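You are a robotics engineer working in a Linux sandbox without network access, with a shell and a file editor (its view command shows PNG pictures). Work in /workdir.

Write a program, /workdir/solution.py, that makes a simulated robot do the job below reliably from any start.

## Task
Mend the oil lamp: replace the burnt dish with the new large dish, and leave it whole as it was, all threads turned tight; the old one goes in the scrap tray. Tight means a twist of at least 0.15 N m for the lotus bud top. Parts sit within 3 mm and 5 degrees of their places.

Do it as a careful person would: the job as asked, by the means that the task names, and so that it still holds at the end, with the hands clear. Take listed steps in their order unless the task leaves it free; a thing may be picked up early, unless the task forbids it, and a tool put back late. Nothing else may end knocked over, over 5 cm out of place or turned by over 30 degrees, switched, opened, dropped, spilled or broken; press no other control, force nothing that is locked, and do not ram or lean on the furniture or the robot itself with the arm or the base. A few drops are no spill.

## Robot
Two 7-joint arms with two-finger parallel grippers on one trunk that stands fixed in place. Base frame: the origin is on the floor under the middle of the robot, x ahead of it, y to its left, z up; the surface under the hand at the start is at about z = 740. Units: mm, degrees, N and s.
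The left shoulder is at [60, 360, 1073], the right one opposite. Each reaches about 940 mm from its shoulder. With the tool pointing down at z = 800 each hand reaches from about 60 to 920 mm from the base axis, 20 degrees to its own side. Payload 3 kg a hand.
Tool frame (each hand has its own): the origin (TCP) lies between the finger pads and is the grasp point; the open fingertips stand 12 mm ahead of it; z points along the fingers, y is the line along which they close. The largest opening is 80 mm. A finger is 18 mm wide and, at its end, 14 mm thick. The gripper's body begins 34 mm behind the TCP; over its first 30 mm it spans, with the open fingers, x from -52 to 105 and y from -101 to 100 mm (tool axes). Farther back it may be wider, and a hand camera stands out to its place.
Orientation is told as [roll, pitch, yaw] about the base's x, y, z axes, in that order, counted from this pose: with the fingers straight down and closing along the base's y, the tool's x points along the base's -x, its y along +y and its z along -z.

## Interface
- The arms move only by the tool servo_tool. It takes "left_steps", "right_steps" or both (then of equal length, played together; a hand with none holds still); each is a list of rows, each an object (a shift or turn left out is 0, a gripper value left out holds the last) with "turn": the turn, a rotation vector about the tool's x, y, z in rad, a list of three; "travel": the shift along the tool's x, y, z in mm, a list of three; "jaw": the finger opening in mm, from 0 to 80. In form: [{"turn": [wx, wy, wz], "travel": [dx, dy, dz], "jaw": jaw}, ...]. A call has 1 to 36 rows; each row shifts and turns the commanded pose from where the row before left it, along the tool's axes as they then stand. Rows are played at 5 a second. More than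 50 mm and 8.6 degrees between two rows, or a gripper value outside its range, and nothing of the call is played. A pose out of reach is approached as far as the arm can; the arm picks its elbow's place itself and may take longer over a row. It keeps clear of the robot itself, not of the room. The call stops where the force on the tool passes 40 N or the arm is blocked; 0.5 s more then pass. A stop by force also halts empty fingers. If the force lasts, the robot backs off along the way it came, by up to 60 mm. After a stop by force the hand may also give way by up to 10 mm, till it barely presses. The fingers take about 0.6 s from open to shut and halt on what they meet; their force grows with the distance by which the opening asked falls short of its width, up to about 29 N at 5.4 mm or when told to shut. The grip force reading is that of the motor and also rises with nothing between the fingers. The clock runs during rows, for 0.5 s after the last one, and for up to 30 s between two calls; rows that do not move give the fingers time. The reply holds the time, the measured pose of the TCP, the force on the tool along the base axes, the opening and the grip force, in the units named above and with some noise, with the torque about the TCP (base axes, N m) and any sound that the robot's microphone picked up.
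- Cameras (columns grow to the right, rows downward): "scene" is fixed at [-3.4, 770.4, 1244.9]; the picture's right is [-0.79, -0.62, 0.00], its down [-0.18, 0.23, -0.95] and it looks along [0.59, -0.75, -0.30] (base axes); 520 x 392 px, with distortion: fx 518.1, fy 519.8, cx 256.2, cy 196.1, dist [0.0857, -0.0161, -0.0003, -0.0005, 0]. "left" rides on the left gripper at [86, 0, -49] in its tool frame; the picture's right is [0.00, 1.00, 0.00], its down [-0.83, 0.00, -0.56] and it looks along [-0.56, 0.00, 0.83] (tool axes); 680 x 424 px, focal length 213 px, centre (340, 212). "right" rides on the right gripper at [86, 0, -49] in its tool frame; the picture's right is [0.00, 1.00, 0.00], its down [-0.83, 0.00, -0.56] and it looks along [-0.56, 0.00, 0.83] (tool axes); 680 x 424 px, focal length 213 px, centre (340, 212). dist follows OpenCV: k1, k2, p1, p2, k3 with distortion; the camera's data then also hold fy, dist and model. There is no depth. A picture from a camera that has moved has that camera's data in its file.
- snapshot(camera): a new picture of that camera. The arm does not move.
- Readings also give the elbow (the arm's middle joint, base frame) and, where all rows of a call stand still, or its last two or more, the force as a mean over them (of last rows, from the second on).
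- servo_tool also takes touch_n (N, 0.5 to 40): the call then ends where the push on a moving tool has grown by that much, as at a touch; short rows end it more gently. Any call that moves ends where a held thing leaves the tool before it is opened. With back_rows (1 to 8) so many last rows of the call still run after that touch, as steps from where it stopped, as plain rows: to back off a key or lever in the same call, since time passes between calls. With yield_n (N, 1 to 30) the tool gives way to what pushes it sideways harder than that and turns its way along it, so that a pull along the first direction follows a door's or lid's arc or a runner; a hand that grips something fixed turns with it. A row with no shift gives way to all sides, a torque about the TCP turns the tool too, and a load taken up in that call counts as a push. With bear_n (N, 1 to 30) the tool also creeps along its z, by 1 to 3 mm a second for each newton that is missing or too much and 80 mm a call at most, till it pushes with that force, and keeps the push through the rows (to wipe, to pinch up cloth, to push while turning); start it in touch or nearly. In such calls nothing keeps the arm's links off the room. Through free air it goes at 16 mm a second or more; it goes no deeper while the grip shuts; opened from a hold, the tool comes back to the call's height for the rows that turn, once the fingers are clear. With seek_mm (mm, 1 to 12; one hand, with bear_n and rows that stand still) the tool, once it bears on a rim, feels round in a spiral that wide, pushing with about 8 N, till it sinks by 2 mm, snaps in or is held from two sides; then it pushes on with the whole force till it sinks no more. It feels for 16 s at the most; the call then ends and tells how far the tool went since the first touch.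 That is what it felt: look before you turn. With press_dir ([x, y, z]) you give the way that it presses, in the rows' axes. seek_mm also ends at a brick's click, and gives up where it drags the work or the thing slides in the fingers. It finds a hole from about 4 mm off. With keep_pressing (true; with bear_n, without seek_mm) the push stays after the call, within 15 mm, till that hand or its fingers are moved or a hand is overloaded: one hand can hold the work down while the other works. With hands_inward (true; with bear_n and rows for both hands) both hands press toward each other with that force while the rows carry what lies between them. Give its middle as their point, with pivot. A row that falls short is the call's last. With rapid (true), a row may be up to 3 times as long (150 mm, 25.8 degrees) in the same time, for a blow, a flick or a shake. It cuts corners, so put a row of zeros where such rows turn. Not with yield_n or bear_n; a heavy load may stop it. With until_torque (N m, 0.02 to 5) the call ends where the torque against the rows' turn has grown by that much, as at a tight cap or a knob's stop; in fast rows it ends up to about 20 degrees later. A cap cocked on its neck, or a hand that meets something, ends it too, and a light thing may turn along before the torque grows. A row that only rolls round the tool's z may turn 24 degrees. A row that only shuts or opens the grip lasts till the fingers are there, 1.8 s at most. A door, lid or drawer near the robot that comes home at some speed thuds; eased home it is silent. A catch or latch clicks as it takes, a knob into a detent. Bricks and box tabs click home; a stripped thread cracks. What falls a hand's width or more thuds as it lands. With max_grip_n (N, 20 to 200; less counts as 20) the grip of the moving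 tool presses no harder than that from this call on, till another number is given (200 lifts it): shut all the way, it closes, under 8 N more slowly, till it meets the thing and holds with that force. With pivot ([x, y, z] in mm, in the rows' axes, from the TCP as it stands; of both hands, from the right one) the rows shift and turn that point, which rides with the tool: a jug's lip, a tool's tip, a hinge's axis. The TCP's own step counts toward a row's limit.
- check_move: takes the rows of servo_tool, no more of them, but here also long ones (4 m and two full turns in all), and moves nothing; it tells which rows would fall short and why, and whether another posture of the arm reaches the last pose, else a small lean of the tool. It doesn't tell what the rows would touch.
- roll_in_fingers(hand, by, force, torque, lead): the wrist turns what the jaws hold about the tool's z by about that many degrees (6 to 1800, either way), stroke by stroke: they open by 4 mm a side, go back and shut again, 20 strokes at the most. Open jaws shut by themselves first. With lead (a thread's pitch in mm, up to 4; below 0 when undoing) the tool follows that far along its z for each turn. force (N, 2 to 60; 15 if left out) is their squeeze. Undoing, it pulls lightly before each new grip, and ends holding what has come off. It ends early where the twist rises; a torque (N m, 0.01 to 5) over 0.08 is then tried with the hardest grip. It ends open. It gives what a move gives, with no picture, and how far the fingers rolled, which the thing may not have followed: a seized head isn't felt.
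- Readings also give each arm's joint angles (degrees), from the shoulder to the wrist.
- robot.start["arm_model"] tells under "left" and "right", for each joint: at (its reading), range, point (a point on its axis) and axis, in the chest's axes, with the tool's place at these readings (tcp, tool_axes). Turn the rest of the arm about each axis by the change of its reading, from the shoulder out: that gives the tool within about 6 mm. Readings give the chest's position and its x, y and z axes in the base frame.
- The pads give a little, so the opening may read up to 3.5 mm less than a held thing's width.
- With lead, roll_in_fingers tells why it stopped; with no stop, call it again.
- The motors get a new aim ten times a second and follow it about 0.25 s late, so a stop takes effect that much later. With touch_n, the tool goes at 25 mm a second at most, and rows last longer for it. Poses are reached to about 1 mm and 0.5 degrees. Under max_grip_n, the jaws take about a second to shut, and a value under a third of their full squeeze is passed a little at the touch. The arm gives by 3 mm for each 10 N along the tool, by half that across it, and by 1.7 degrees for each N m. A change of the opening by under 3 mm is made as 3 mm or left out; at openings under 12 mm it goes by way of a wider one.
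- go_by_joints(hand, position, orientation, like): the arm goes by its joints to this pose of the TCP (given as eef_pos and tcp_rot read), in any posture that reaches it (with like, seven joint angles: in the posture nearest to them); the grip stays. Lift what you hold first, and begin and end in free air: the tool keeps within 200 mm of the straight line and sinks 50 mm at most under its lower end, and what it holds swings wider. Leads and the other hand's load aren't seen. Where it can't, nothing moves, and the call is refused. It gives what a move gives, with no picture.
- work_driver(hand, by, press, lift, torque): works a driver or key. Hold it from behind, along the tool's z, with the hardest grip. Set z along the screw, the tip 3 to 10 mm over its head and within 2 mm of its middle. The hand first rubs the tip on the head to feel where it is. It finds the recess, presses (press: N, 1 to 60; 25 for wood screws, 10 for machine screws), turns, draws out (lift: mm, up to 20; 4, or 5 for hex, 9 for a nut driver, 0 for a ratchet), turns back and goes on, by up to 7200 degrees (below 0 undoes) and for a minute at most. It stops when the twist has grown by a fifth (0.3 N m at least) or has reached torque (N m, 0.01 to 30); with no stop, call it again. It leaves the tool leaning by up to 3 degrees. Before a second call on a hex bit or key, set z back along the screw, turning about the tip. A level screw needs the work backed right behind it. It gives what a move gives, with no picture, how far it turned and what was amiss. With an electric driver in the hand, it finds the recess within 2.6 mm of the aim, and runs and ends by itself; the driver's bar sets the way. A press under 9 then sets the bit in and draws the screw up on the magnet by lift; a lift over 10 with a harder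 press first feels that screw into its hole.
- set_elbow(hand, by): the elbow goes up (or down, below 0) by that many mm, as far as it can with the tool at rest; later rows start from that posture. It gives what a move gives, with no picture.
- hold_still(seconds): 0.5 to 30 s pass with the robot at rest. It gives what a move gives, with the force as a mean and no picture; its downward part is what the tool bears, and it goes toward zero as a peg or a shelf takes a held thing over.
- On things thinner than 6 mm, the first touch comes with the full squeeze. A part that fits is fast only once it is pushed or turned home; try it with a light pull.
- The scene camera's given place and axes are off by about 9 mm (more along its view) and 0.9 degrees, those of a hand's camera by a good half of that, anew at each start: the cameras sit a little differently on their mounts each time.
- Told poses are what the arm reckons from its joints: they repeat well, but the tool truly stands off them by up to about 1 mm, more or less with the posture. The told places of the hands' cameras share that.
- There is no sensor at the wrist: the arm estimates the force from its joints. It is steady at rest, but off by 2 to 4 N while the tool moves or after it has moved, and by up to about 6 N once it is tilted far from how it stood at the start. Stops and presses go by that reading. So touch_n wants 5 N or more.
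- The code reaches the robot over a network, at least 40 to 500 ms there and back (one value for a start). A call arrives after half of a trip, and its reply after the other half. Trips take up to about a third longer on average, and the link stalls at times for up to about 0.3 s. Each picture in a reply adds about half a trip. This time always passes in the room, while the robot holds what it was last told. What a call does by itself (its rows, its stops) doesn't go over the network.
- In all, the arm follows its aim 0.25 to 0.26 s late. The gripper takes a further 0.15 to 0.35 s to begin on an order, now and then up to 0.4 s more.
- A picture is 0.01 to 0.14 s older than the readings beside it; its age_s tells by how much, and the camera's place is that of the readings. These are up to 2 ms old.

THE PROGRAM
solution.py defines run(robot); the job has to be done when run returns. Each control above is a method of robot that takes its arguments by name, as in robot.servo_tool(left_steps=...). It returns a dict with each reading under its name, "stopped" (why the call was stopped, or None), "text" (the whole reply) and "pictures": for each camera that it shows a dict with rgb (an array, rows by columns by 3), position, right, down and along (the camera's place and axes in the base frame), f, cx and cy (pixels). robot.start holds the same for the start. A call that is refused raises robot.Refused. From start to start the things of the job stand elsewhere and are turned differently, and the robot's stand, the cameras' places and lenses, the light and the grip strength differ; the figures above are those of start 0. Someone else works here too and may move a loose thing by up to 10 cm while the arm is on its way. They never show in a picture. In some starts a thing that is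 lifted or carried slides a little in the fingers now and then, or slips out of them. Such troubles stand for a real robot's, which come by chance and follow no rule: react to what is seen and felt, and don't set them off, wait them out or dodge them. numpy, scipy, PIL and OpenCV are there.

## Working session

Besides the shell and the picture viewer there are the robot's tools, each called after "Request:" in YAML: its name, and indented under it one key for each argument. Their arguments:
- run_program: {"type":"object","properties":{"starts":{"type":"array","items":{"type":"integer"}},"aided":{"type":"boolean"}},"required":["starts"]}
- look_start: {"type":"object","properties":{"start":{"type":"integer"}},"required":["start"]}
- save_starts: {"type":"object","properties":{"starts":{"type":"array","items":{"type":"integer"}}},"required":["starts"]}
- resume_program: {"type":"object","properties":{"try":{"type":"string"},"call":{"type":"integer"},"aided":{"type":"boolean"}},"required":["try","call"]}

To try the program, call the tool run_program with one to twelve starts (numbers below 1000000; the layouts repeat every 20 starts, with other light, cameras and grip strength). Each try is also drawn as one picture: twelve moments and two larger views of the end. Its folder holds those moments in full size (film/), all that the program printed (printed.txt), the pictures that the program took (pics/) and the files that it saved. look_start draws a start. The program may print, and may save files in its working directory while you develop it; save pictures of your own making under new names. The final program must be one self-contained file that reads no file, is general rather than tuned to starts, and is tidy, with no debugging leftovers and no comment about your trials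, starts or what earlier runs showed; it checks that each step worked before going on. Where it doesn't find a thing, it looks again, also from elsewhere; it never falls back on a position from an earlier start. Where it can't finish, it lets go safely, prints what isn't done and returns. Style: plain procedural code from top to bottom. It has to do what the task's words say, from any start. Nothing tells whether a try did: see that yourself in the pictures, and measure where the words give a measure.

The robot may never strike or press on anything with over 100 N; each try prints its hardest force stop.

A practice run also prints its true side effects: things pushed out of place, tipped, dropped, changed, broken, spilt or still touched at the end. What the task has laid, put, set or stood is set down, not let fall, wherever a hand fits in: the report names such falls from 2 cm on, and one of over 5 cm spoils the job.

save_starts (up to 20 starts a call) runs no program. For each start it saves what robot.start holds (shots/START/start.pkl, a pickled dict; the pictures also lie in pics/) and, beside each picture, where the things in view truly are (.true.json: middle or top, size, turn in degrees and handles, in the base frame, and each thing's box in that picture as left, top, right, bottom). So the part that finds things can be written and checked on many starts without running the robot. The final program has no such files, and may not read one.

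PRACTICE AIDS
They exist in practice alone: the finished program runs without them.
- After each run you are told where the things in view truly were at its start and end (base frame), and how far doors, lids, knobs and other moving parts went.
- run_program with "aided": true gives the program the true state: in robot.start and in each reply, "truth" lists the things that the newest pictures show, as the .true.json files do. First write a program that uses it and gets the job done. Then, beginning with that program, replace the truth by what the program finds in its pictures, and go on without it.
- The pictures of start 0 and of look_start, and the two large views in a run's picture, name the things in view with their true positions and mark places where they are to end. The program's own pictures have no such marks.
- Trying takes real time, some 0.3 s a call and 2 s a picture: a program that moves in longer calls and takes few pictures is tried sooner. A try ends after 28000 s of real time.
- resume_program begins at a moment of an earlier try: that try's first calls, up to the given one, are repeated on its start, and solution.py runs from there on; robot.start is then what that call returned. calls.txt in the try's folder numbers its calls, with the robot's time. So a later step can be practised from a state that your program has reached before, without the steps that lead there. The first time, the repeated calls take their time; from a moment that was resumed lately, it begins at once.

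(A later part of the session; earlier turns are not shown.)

```bash
cd /workdir && ls && cat build.sh && cat src/a_vision.py
```

```text
__pycache__
build.sh
cal1.pkl
cal1.py
cal2.py
cams.py
data.py
dev.py
dev2.py
dev3.py
e1.py
e10.py
e11.py
e12.py
e2.py
e3.py
e4.py
e5.py
e6.py
e7.py
e8.py
e9.py
exp1.py
final.py
g.py
kin.py
lg.py
lg2.py
lgm.py
lib0.py
lib1.py
mock.py
mont.py
pics
runs
sheet.py
shots
solution.py
src
src_014
start0
survey.py
t1.py
t2.py
t3.py
t4.py
t5.py
t6.py
t7.py
t8.py
t9.py
view
#!/bin/bash
cd /workdir; cat src/a_vision.py src/b_arm.py src/c_job.py > final.py
if [ "$1" = final ]; then cp final.py solution.py; else cat final.py src/z_dev.py > solution.py; fi
python -c "import solution" && wc -l final.py
"""Mends the oil lamp with the left hand, guided by the camera on that hand.

The top is unscrewed, the parts over the burnt dish are laid aside, the burnt dish goes in the
scrap tray, the new dish and the other parts go back on the rod, and the top is turned tight.
Lengths are in mm and angles in degrees. A pose is a pair (place, axes) in the base frame.
"""
import itertools
import math

import cv2
import numpy as np
from scipy.optimize import least_squares
from scipy.spatial.transform import Rotation as Rot

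TABLE = 740.0
TRAVEL_HEIGHT = 965.0
SHOULDER = np.array([60.0, 360.0])
UP = np.array([0.0, 0.0, 1.0])
ROUND = np.linspace(0, 2 * np.pi, 60, endpoint=False)
CELL = 4
GRID = np.stack(np.meshgrid(np.arange(120.0, 1080, CELL), np.arange(-480.0, 720, CELL), indexing="ij"), axis=2)

# Shapes: colour class, profile as (height, radius), and a five-lobed rim as (height, radius by harmonics).
BRASS, RED, BLACK, STEEL = (255, 0, 0), (0, 255, 0), (0, 0, 255), (0, 0, 0)
SHAPES = {
    "foot": (BRASS, [(0, 55), (4, 55), (8, 51), (20, 37), (32, 20), (38, 13)], None),
    "rod": (STEEL, [(0, 3), (142, 3)], None),
    "stem": (BRASS, [(0, 12), (7, 12), (8, 10), (17, 16), (27, 10), (31, 12)], None),
    "burnt": (BLACK, [(0, 14), (3, 30), (9, 44), (9, 12), (28, 12)], (11, 53.4, 5.7, 2.5, 0.6)),
    "large": (BRASS, [(0, 14), (3, 30), (9, 44), (9, 12), (28, 12)], (11, 53.4, 5.7, 2.5, 0.6)),
    "spool": (BRASS, [(0, 12), (4, 12), (8, 8), (13, 12), (18, 8), (22, 12), (26, 12)], None),
    "small": (BRASS, [(0, 12), (3, 20), (9, 30), (9, 12), (28, 12)], (11, 37.3, 4.0, 1.6, 0.3)),
    "bead": (RED, [(0, 6.5), (2, 10.5), (5, 13.5), (9, 14.4), (13, 13.5), (16, 10.5), (18, 6.5)], None),
    "top": (BRASS, [(0, 9.8), (3, 10.4), (6, 7), (9, 8.5), (12, 11.4), (15, 12.9), (18, 13.4), (22, 12.3),
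                    (26, 9.7), (31, 5.9), (40, 0.6)], None),
    "tray": (RED, [(0, 82.5), (30, 82.5)], None),
}
RADIUS = {name: sum(rim[1:]) if rim else max(r for _, r in profile) for name, (_, profile, rim) in SHAPES.items()}
HEIGHT = {name: profile[-1][0] for name, (_, profile, _) in SHAPES.items()}
RADIUS["lamp"] = RADIUS["large"]
SEATS = {"foot": 0, "rod": 38, "stem": 38, "burnt": 69, "large": 69, "spool": 97, "small": 123, "bead": 151, "top": 169}
# Grips: height of the tool over the part's base, width between the pads, lean of the hand.
# Leaning lets the rod pass between the gripper's body and its camera.
GRIPS = {"top": (18.5, 26.6, 0), "bead": (13, 27.4, 0), "small": (28, 23, 40), "spool": (17, 23, 40),
         "burnt": (27, 23, 40), "large": (24, 23, 40)}
# How far a part is tipped when it has fallen over.
TIPPED = {"top": 79, "bead": 90, "spool": 90, "small": 143, "large": 156, "burnt": 156}
WHOLE = ["foot", "rod", "stem", "large", "spool", "small", "bead", "top"]
ROD_END, THREAD, PITCH, PLATE = 180, 6.0, 1.0, 9
TIGHT, TWIST_PER_DEGREE = 0.15, 0.0033
SLIDE, SLIDE_AND_SPIN = np.eye(6)[:2], np.eye(6)[[0, 1, 5]]
SEEN, SURE = 0.33, 0.45

ARM, EYE, MAP, THINGS, ON_ROD, LOST = {}, {}, {}, {}, {}, {}


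class Stuck(Exception):
    """The job cannot go on."""


class Mishap(Exception):
    """A step went wrong and may be tried again."""


def spin(degrees):
    return Rot.from_euler("z", degrees, degrees=True).as_matrix()


def yaw_of(axes):
    return math.degrees(math.atan2(-axes[0, 1], axes[1, 1]))


def tilt_of(axes):
    return math.degrees(math.acos(np.clip(axes[2, 2], -1, 1)))


def at(place, height):
    return np.array([place[0], place[1], height], float)


def apart(place, other):
    return np.linalg.norm(place[..., :2] - other[:2], axis=-1)


def disc(radius):
    return cv2.getStructuringElement(cv2.MORPH_ELLIPSE, (2 * round(radius / CELL) + 1,) * 2)


def cells(layer, points):
    index = np.clip(np.round((points[..., :2] - GRID[0, 0]) / CELL).astype(int), 0, np.subtract(layer.shape, 1))
    return layer[index[..., 0], index[..., 1]]


# ---------------------------------------------------------------- pictures

def told_camera(picture):
    return np.array(picture["position"], float), np.column_stack([picture["right"], picture["down"], picture["along"]])


def centre_of(picture):
    return np.array([picture["cx"], picture["cy"]]) - 0.5


def true_camera(picture):
    place, axes = told_camera(picture)
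    return {"at": place + axes @ EYE["shift"], "axes": axes @ EYE["turn"], "f": picture["f"], "centre": centre_of(picture)}


def project(view, points):
    local = (points - view["at"]) @ view["axes"]
    return view["f"] * local[..., :2] / np.maximum(local[..., 2:], 5) + view["centre"]


def chroma(rgb):
    logs = np.log(cv2.GaussianBlur(rgb.astype(np.float32), (0, 0), 0.7) + 8)
    return logs[..., 0] - logs[..., 1], logs[..., 1] - logs[..., 2], np.exp(logs).mean(axis=2) - 8


def finger_pads(pictures):
    """The pixels of the two dark fingertips, which alone stay dark in all pictures."""
    brightest = np.max([picture["rgb"].mean(axis=2) for picture in pictures], axis=0).astype(np.float32)
    pads = []
    for left in (170, 390):
        window = cv2.resize(brightest[255:365, left:left + 120], None, fx=4, fy=4, interpolation=cv2.INTER_CUBIC)
        dark, usual = np.percentile(window, [5, 50])
        mask = cv2.morphologyEx((window < dark + 0.38 * (usual - dark)).astype(np.uint8), cv2.MORPH_OPEN, np.ones((9, 9)))
        _, _, stats, middles = cv2.connectedComponentsWithStats(mask)
        pads.append((middles[1 + np.argmax(stats[1:, 4])] + 0.5) / 4 - 0.5 + (left, 255))
    return np.array(pads)


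def shared_features(pictures):
    """Rows of (picture, other picture, pixel, other pixel) for features seen twice."""
    mask = np.full(pictures[0]["rgb"].shape[:2], 255, np.uint8)
    mask[370:] = mask[265:, 110:280] = mask[265:, 400:570] = 0
    sift = cv2.SIFT_create(contrastThreshold=0.012, enable_precise_upscale=True)
    found = [sift.detectAndCompute(cv2.cvtColor(picture["rgb"], cv2.COLOR_RGB2GRAY), mask) for picture in pictures]
    return np.array([(i, j, *found[i][0][best.queryIdx].pt, *found[j][0][best.trainIdx].pt)
                     for i, j in itertools.combinations(range(len(pictures)), 2)
                     for best, second in cv2.BFMatcher().knnMatch(found[i][1], found[j][1], k=2)
                     if best.distance < 0.75 * second.distance])


def calibrate(pictures):
    """Finds how the camera truly sits on its mount, and the colour of the table in its pictures."""
    focal, centre = pictures[0]["f"], centre_of(pictures[0])
    places, axes = (np.array(part) for part in zip(*map(told_camera, pictures)))
    features = shared_features(pictures)

    def ray_misses(error, rows):
        i, j = rows[:, :2].astype(int).T
        origins, frames = places + axes @ error[:3], axes @ Rot.from_rotvec(error[3:], degrees=True).as_matrix()
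        a, b = (np.einsum("nij,nj->ni", frames[k], np.column_stack([(pixels - centre) / focal, np.ones(len(rows))]))
                for k, pixels in ((i, rows[:, 2:4]), (j, rows[:, 4:])))
        base = origins[j] - origins[i]
        lines = [np.einsum("nji,nj->ni", frames[k], np.cross(base, ray))[:, :2] for k, ray in ((i, b), (j, a))]
        return focal * (a * np.cross(base, b)).sum(axis=1) / np.linalg.norm(np.hstack(lines), axis=1)

    rough = np.zeros(6)
    for gate, scale in ((12, 2), (3, 0.5), (1.2, 0.3)):
        good = features[np.abs(ray_misses(rough, features)) < gate]
        rough = least_squares(lambda e: np.r_[ray_misses(e, good), e[:3] / 30, e[3:] / 3], rough, loss="soft_l1", f_scale=scale).x
    pads, (mount, mount_axes) = finger_pads(pictures), EYE["mount"]

    def pad_misses(error):
        camera = {"at": mount + mount_axes @ error[:3], "f": focal, "centre": centre,
                  "axes": mount_axes @ Rot.from_rotvec(error[3:], degrees=True).as_matrix()}
        pixels = project(camera, np.array([[1.8, -44.5, 1.7], [1.8, 44.5, 1.7]]))
        return np.r_[(pixels - pads).ravel() / 0.1, (error - rough) / [2, 2, 2, 0.1, 0.1, 0.1]]

    error = least_squares(pad_misses, rough).x
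    EYE.update(shift=error[:3], turn=Rot.from_rotvec(error[3:], degrees=True).as_matrix())
    ahead = np.array([(x, y, TABLE) for x in range(420, 700, 5) for y in range(-100, 350, 5)])
    samples = []
    for picture in pictures:
        pixels = project(true_camera(picture), ahead).astype(int)
        pixels = pixels[((pixels >= 0) & (pixels < (2 * centre[0], 265))).all(axis=1)]
        samples.append(np.dstack(chroma(picture["rgb"]))[pixels[:, 1], pixels[:, 0]])
    EYE["wood"] = np.median(np.vstack(samples), axis=0)


def make_view(picture, gap):
    """Sorts the pixels into brass, red and black, into wood and paper, and masks the hand."""
    view = true_camera(picture)
    a, b, light = chroma(picture["rgb"])
    a0, b0, light0 = EYE["wood"]
    for width in (0.07, 0.04):
        near = np.hypot(a - a0, 0.6 * (b - b0)) < width
        if near.sum() > 5000:
            a0, b0, light0 = np.median(a[near]), np.median(b[near]), np.median(light[near])
    a, b, light = a - a0, b - b0, light / light0
    grey = np.clip(-(0.21 * a + 0.33 * b) / 0.08, 0, 1)
    red = np.clip((a - 0.1) / 0.4, 0, 1)
    near_black = cv2.dilate(cv2.blur(grey * (light < 0.55) * (1 - red), (3, 3)), np.ones((7, 7)))
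    black = np.clip((0.85 - light) / 0.5, 0, 1) * near_black * (1 - red)
    brass = np.clip((0.6 * b - a - 0.02) / 0.07, 0, 1) * np.clip(2 - 2 * grey + (light > 1.7), 0, 1) * (1 - black)
    view["colours"] = np.dstack([brass * np.clip(light / 0.15 - 1, 0, 1), red, black]).astype(np.float32)
    view["ground"] = np.dstack([(np.abs(0.6 * b - a) < 0.05) & (grey < 0.6), (grey > 0.9) & (light > 1.05)]).astype(np.float32)
    place, axes = told_camera(picture)
    tool_axes = axes @ EYE["mount"][1].T
    view["tool"] = place - tool_axes @ EYE["mount"][0], tool_axes
    blocks = [[(x * w, side * (gap / 2 + y), z) for x in (-1, 1)
               for w, y, z in ((9.5, -1, 13), (9.5, 14, 13), (9.5, -1, -10), (12, 4, -40), (12, 34, -40))] for side in (-1, 1)]
    blocks.append([(x, y, z) for x, z in ((-18, -36), (19, -36), (32, -55)) for y in (-101, 101)])
    view["seen"] = np.ones(a.shape, np.uint8)
    return masked(view, [project(view, view["tool"][0] + block @ tool_axes.T) for block in blocks], 2)


def masked(view, polygons, margin):
    clear = np.ones_like(view["seen"])
    for points in polygons:
        cv2.fillConvexPoly(clear, cv2.convexHull(points.round().astype(np.int32)), 0)
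    return dict(view, seen=view["seen"] * cv2.erode(clear, np.ones((2 * margin + 1,) * 2, np.uint8), borderValue=0))


# ---------------------------------------------------------------- fitting shapes to pictures

def stack_of(name):
    return list(ON_ROD.items()) if name == "lamp" else [(name, 0)]


def outlines(view, stack, place, axes):
    polygons = []
    for name, lift in stack:
        colour, profile, rim = SHAPES[name]
        z, r = np.array(profile, float).T[:, :, None]
        if name == "tray":
            r = r / np.maximum(np.abs(np.cos(ROUND)), np.abs(np.sin(ROUND)))
        rings = np.stack([r * np.cos(ROUND), r * np.sin(ROUND), z + lift + 0 * ROUND], axis=2)
        rings = project(view, place + rings @ axes.T).astype(np.float32)
        polygons += [(colour, cv2.convexHull(rings[i:i + 2].reshape(-1, 2))[:, 0]) for i in range(len(rings) - 1)]
        if rim:
            r = sum(c * np.cos(5 * k * ROUND) for k, c in enumerate(rim[1:]))
            edge = np.column_stack([r * np.cos(ROUND), r * np.sin(ROUND), rim[0] + lift + 0 * ROUND])
            polygons.append((colour, project(view, place + edge @ axes.T)))
    return polygons


def frame_of(view, polygons, margin):
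    points = np.vstack([p for _, p in polygons])
    size = view["seen"].shape[::-1]
    low = np.clip(points.min(axis=0) - margin, 0, np.subtract(size, 8)).astype(int)
    high = np.clip(points.max(axis=0) + margin, low + 8, size).astype(int)
    return np.s_[low[1]:high[1], low[0]:high[0]]


def draw(polygons, frame):
    rows, cols = frame
    canvas = np.zeros((3 * (rows.stop - rows.start), 3 * (cols.stop - cols.start), 3), np.uint8)
    for colour, points in polygons:
        fine = ((points - (cols.start, rows.start)) * 3 + 1) * 16
        cv2.fillPoly(canvas, [fine.round().astype(np.int32)], colour, shift=4)
    return cv2.resize(canvas, None, fx=1 / 3, fy=1 / 3, interpolation=cv2.INTER_AREA).astype(np.float32) / 255


def edges(image, seen, blur):
    weight = seen.astype(np.float32)
    fine, coarse = (cv2.GaussianBlur(image * weight[..., None], (0, 0), s) / (cv2.GaussianBlur(weight, (0, 0), s)[..., None] + 1e-3)
                    for s in (blur, 2.5 * blur))
    return (fine - coarse)[seen > 0].ravel()


def shifted(place, axes, twist):
    return place + twist[:3], Rot.from_rotvec(twist[3:], degrees=True).as_matrix() @ axes


def fit(views, stack, pose, freedoms, blurs=(4, 2, 1), behind=None):
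    """Moves the pose along its freedoms till the drawn stack matches the views.

    Returns the pose and the share of its drawn edges that the views show.
    """
    backdrops = [outlines(view, stack_of(behind), *THINGS[behind]) if behind else [] for view in views]
    for blur in blurs:
        frames = [frame_of(view, outlines(view, stack, *pose), 5 * blur + 3) for view in views]

        def drawn(twist, parts=stack):
            return np.concatenate([edges(draw(backdrop + outlines(view, parts, *shifted(*pose, twist)), frame), view["seen"][frame], blur)
                                   for view, frame, backdrop in zip(views, frames, backdrops)])

        seen = np.concatenate([edges(view["colours"][frame], view["seen"][frame], blur) for view, frame in zip(views, frames)])
        step = 0.7 * blur * min(np.linalg.norm(view["at"] - pose[0]) / view["f"] for view in views)
        for _ in range(4):
            model = drawn(np.zeros(6))
            slopes = np.column_stack([(drawn(step * way) - drawn(-step * way)) / 2 for way in freedoms])
            gain = max(model @ seen / (model @ model + 1e-6), 0.3)
            change = np.linalg.solve(slopes.T @ slopes + 1e-3 * np.eye(len(freedoms)), slopes.T @ (seen / gain - model))
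            pose = shifted(*pose, step * np.clip(change, -3, 3) @ freedoms)
            if np.abs(change).max() < 0.1:
                break
    backdrop = drawn(np.zeros(6), []) if behind else 0
    own = model - backdrop
    return pose, float(own @ (seen - gain * backdrop) / (own @ own + 0.3))


def score_of(found):
    return found[1]


def from_above(views, layer, height):
    """The mean of one layer of the views over the level plane at this height."""
    total, count = 0, 0
    for view in views:
        pixels = project(view, np.dstack([GRID, np.full(GRID.shape[:2], height)])).astype(np.float32)
        seen = cv2.remap(view["seen"], pixels, None, cv2.INTER_NEAREST)[..., None].astype(np.float32)
        total, count = total + seen * cv2.remap(view[layer], pixels, None, cv2.INTER_LINEAR), count + seen
    return total / np.maximum(count, 1)


def map_table(views):
    """Maps the table top, the room on its bare wood, and the leaflets that lean at its back."""
    wood, paper = np.moveaxis(from_above(views, "ground", TABLE), 2, 0)
    bare = cv2.morphologyEx((cv2.blur(wood, (3, 3)) > 0.45).astype(np.uint8), cv2.MORPH_OPEN, disc(8))
    _, labels, stats, _ = cv2.connectedComponentsWithStats(bare)
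    bare = (labels == 1 + np.argmax(stats[1:, 4])).astype(np.uint8)
    top = cv2.fillConvexPoly(np.zeros_like(bare), cv2.convexHull(cv2.findNonZero(bare)), 1)
    white = cv2.morphologyEx((paper > 0.6).astype(np.uint8), cv2.MORPH_OPEN, disc(4))
    white = cv2.morphologyEx(cv2.morphologyEx(white, cv2.MORPH_CLOSE, disc(20)), cv2.MORPH_OPEN, disc(16))
    white *= cv2.dilate(top, disc(20)) * (GRID[..., 0] > np.median(GRID[bare > 0][:, 0]))
    sheets = np.zeros_like(bare)
    for outline in cv2.findContours(white, cv2.RETR_EXTERNAL, cv2.CHAIN_APPROX_SIMPLE)[0]:
        if cv2.contourArea(outline) * CELL ** 2 > 5000:
            cv2.fillConvexPoly(sheets, cv2.convexHull(outline), 1)
    depth = CELL * np.cumsum(np.maximum.accumulate(sheets, axis=0), axis=0)
    MAP["wall"] = np.where(depth > 0, TABLE + np.minimum(20 + 2 * depth, 280), 0).astype(np.float32)
    MAP["table"] = top * (depth == 0)
    MAP["room"], MAP["inside"] = (CELL * cv2.distanceTransform(area, cv2.DIST_L2, 5) for area in (bare, top))


def freedoms_of(stack, axes):
    return SLIDE_AND_SPIN if tilt_of(axes) > 10 or any(SHAPES[name][2] or name == "tray" for name, _ in stack) else SLIDE


def middle_of(name, pose):
    return pose[0] + HEIGHT.get(name, 0) / 2 * pose[1][:, 2]


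def lowest_point(name, axes):
    """How far a part with these axes reaches down, counted up from the middle of its base."""
    _, profile, rim = SHAPES[name]
    return min(z * axes[2, 2] - r * math.hypot(*axes[:2, 2]) for z, r in profile + ([rim[:2]] if rim else []))


def resting(name, middle, level, tilt, yaw):
    """The pose of a part that rests on this level, tipped and turned by so much."""
    axes = spin(yaw) @ Rot.from_euler("y", tilt, degrees=True).as_matrix()
    return at(middle[:2] - HEIGHT[name] / 2 * axes[:2, 2], level - lowest_point(name, axes)), axes


def blobs(views, name, level):
    """How much each cell looks like the middle of this part on this level."""
    radius = RADIUS[name]
    layer = from_above(views, "colours", level + 0.45 * HEIGHT[name])[..., np.argmax(SHAPES[name][0])]
    core, edge, rim = (disc(r).astype(np.float32) for r in (0.85 * radius, 1.1 * radius + 4, 1.1 * radius + 24))
    ring = (cv2.filter2D(layer, -1, rim) - cv2.filter2D(layer, -1, edge)) / (rim.sum() - edge.sum())
    return cv2.filter2D(layer, -1, core / core.sum()) - ring


def nearest_views(views, place):
    showing = [view for view in views if (np.abs(project(view, place) - view["centre"]) < 0.92 * view["centre"]).all()]
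    return sorted(showing, key=lambda view: np.linalg.norm(view["at"] - place))[:3]


def search(name, views):
    """Tries the likeliest blobs on the table, apart from other known things, for this thing."""
    stack = stack_of(name)
    freedoms = freedoms_of(stack, np.eye(3))
    marks = [(part, TABLE + lift) for part, lift in stack if len(stack) == 1 or RADIUS[part] > 30]
    likely = np.mean([blobs(views, *mark) for mark in marks], axis=0) * MAP["table"] * (MAP["inside"] > 0.6 * RADIUS[name])
    for other, pose in THINGS.items():
        if other != name and ("tray" not in (name, other) or "lamp" in (name, other)):
            likely[apart(GRID, middle_of(other, pose)) < 0.8 * RADIUS[other] + 4] = 0
    yaws = (0, 30, 60) if name == "tray" else (0, 24, 48) if len(freedoms) > 2 else (0,)
    best = None, 0.0
    for _ in range(4):
        if best[1] > SURE or likely.max() < 0.08:
            break
        middle = GRID[np.unravel_index(likely.argmax(), likely.shape)]
        likely[apart(GRID, middle) < RADIUS[name] + 10] = 0
        near = nearest_views(views, at(middle, TABLE))
        if near:
            tries = [fit(near, stack, (at(middle, TABLE), spin(yaw)), freedoms, (4, 2)) for yaw in yaws]
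            best = max(best, fit(near, stack, max(tries, key=score_of)[0], freedoms, (2, 1)), key=score_of)
    return best


def locate(name, views):
    """Fits the thing where it was last seen, else searches for it. Tells whether it was found."""
    stack = stack_of(name)
    near = name in THINGS and nearest_views(views, THINGS[name][0])
    pose, score = fit(near, stack, THINGS[name], freedoms_of(stack, THINGS[name][1])) if near else (None, 0.0)
    if score < SURE:
        pose, score = max((pose, score), search(name, views), key=score_of)
    if score > SEEN:
        THINGS[name] = pose
    return score > SEEN
```

```bash
cd /workdir && cat src/b_arm.py
```

```text
# ---------------------------------------------------------------- moving the hand

def tilted(azimuth, lean):
    """Tool axes with the fingers leaning toward the azimuth and the camera on top."""
    return spin(azimuth) @ Rot.from_euler("y", -lean, degrees=True).as_matrix() @ np.diag([1.0, -1.0, -1.0])


def lean_of(axes, up=UP):
    """The hand's lean against this axis; below 0 the camera is on the low side."""
    return math.degrees(math.atan2(axes[:, 0] @ up, -axes[:, 2] @ up))


def outward(place):
    return math.degrees(math.atan2(place[1] - SHOULDER[1], place[0] - SHOULDER[0]))


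def bearing(pose):
    """The hand's azimuth counted from the line out of the shoulder; the wrist cannot wind past its ends."""
    return (yaw_of(pose[1]) + 180 - outward(pose[0]) + 10) % 360 - 10


def raised(pose, height):
    return at(pose[0], height), pose[1]


def measured(side="left"):
    turn = Rot.from_euler("xyz", ARM["now"][side + "_tcp_rot"], degrees=True).as_matrix()
    return np.array(ARM["now"][side + "_eef_pos"], float), turn @ np.diag([-1.0, 1.0, -1.0])


def gap():
    return ARM["now"]["left_finger_gap"]


def servo(rows, **options):
    ARM["now"] = ARM["robot"].servo_tool(left_steps=rows, **options)
    return ARM["now"]["stopped"]


def path(start, ends, pace, turn=8):
    """Poses along straight lines through the ends, at most pace mm and turn degrees apart."""
    poses = []
    for a, b in zip([start] + ends, ends):
        swing = bearing(b) + outward(b[0]) - bearing(a) - outward(a[0])
        rest = Rot.from_matrix(a[1].T @ spin(-swing) @ b[1]).as_rotvec()
        count = math.ceil(max(np.linalg.norm(b[0] - a[0]) / pace, math.hypot(swing, math.degrees(np.linalg.norm(rest))) / turn) - 1e-3)
        poses += [(a[0] + t * (b[0] - a[0]), spin(t * swing) @ a[1] @ Rot.from_rotvec(t * rest).as_matrix())
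                  for t in np.linspace(0, 1, count + 1)[1:]]
    return poses


def rows_through(start, poses):
    return [{"travel": (a[1].T @ (b[0] - a[0])).tolist(), "turn": Rot.from_matrix(a[1].T @ b[1]).as_rotvec().tolist()}
            for a, b in zip([start] + poses, poses)]


def move(ends, pace=45, jaw=None, loaded=False):
    """Sets the jaws, then goes through the poses. Rows count from the commanded pose, kept in ARM["aim"]."""
    rows = [] if jaw is None else [{"jaw": jaw}]
    rows += rows_through(ARM["aim"], path(ARM["aim"], ends, pace)) + [{}]
    for first in range(0, len(rows), 36):
        stopped = servo(rows[first:first + 36])
        if stopped:
            ARM["aim"] = measured()
            raise Mishap(stopped)
    (place, axes), (true_place, true_axes) = ends[-1], measured()
    if np.linalg.norm(true_place - place) > 6:
        ARM["aim"] = true_place, true_axes
        raise Mishap("the hand fell short")
    trust = 0 if loaded else 0.25
    ARM["aim"] = place + trust * (true_place - place), axes @ Rot.from_rotvec(trust * Rot.from_matrix(axes.T @ true_axes).as_rotvec()).as_matrix()


def feel(height, force=5):
    """Goes straight up or down to this height. Tells whether a touch ended the move."""
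    end = raised(ARM["aim"], height)
    stopped = servo(rows_through(ARM["aim"], path(ARM["aim"], [end], 15)) or [{}], touch_n=force)
    ARM["aim"] = end if not stopped else raised(end, measured()[0][2]) if "row's line" in stopped else measured()
    return bool(stopped)


def roll_to(goal, jaw=None, place=None, **options):
    """Sets the jaws, steps to the place and rolls the upright hand to this bearing. Returns its clockwise turn."""
    before = bearing(ARM["aim"])
    count = math.ceil(abs(before - goal) / 23.5)
    start = ARM["aim"] if place is None else (place, tilted(yaw_of(ARM["aim"][1]) + 180, 0))
    rows = ([] if jaw is None else [{"jaw": jaw}]) + rows_through(ARM["aim"], path(ARM["aim"], [start], 13))
    rows += [{"turn": [0, 0, math.radians(before - goal) / count]} for _ in range(count)]
    ARM["aim"] = measured() if servo(rows + [{}], **options) else (start[0], spin(goal - before) @ start[1])
    return before - bearing(ARM["aim"])


def travel_height():
    return TRAVEL_HEIGHT + (25 if "top" in ON_ROD else 0)


def route(start, end):
    """Up, across and down; a long swing of the leaning hand is made nearer to the shoulder."""
    height = max(travel_height(), end[0][2])
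    legs = [raised(start, max(height, start[0][2])), raised(end, height), end]
    if (bearing(start) - 180) * (bearing(end) - 180) < 0 and max(abs(lean_of(start[1])), abs(lean_of(end[1]))) > 10 and height < 1100:
        angle = (outward(start[0]) + outward(end[0])) / 2
        middle = at(SHOULDER, height) + 520 * spin(angle)[:, 0]
        legs.insert(1, (middle, spin(angle - yaw_of(end[1])) @ end[1]))
    return legs


def travel(end, jaw=None):
    move(route(ARM["aim"], end), jaw=jaw)


def look():
    return make_view(ARM["robot"].snapshot(camera="left")["pictures"]["left"], gap())


# ---------------------------------------------------------------- choosing poses

def hand_points():
    boxes = [(-9, 9, 34, -12, 12), (-12, 12, 52, -36, -22), (-18, 18, 101, -55, -36), (-31, 31, 101, -100, -55),
             (-52, -31, 42, -80, -44), (77, 111, 25, -84, -50), (32, 83, 12, -100, -74), (-50, 50, 50, -260, -100),
             (-70, 70, 70, -400, -260)]
    points = []
    for x0, x1, y, z0, z1 in boxes:
        sides = [np.linspace(low, high, math.ceil((high - low) / 14) + 1) for low, high in ((x0, x1), (-y, y), (z0, z1))]
        points += [p for p in itertools.product(*sides) if p[0] in (x0, x1) or abs(p[1]) == y or p[2] in (z0, z1)]
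    return np.array([(x, y, z) for x, y, z in points if z < -12 or abs(y) > 18])


HAND = hand_points()


def obstacle_heights(ignore):
    """The heights of all but one thing, with a close margin and with a wide one."""
    heights = MAP["wall"].copy()
    for name, pose in THINGS.items():
        middle = middle_of(name, pose)
        local = (GRID - middle[:2]) @ spin(yaw_of(pose[1]))[:2, :2]
        for part, lift in stack_of(name) if name != ignore else []:
            if part == "tray":
                layers = [(np.abs(np.abs(local).max(axis=2) - 82) < 3, HEIGHT[part])]
            elif tilt_of(pose[1]) > 20:
                layers = [(apart(GRID, middle) < max(RADIUS[part], HEIGHT[part] / 2), 2 * middle[2] - TABLE - pose[0][2] + 8)]
            else:
                layers = [(apart(GRID, middle) < max(r, 6), z) for z, r in SHAPES[part][1]]
                layers.append((apart(GRID, middle) < RADIUS[part], PLATE))
            for inside, height in layers:
                heights[inside] = np.maximum(heights[inside], pose[0][2] + lift + height)
    return [cv2.dilate(heights, disc(margin)) for margin in (6, 22)]


def strain(pose):
    """How awkward a pose is for the arm; about 0 at ease."""
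    side, lean = bearing(pose), max(lean_of(pose[1]), 0)
    reach = np.linalg.norm(pose[0][:2] - 180 * pose[1][:2, 2] - SHOULDER)
    return (abs(side - 250 - 0.6 * lean) / 40 + max(side - 280 - lean, 30 - side, 0) / 2
            + max(reach - 735, 0) / 12 + max(400 - reach, 0) / 15)


def standoff(pose):
    """Where the camera sees the goal past the part in the hand."""
    back = 235 * pose[1][:, 2]
    return at(pose[0] - back, travel_height()), pose[1]


def choose(options, ignore, peek=False):
    """The best of the (cost, pose) options that keeps the hand off the things and lies within reach."""
    close, wide = obstacle_heights(ignore)
    options = [(cost + max(strain(pose), strain(standoff(pose)) if peek else 0), pose) for cost, pose in options]
    rated = []
    for cost, pose in sorted(options, key=lambda option: option[0])[:1500]:
        points = pose[0] + HAND @ pose[1].T
        swept = np.vstack([points, points + standoff(pose)[0] - pose[0]]) if peek else points
        if cost < 18 and points[:, 2].min() > TABLE - 1 and (swept[:, 2] > cells(close, swept)).all():
            rated.append((cost + np.clip(np.max(cells(wide, points) - points[:, 2]) / 8, 0, 3), pose))
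    rated.sort(key=lambda option: option[0])
    for _ in range(8):
        if not rated:
            break
        pose = rated[0][1]
        legs = route(ARM["aim"], standoff(pose)) + [raised(pose, TRAVEL_HEIGHT), pose] if peek else route(ARM["aim"], pose)
        reply = ARM["robot"].check_move(left_steps=rows_through(ARM["aim"], path(ARM["aim"], legs, 250, 45)) or [{}])
        if "row" not in str(reply.get("left hand would fall short")):
            return pose
        rated = [(cost, other) for cost, other in rated
                 if np.linalg.norm(other[0] - pose[0]) > 40 or np.trace(other[1].T @ pose[1]) < 2.96]
    return None
```

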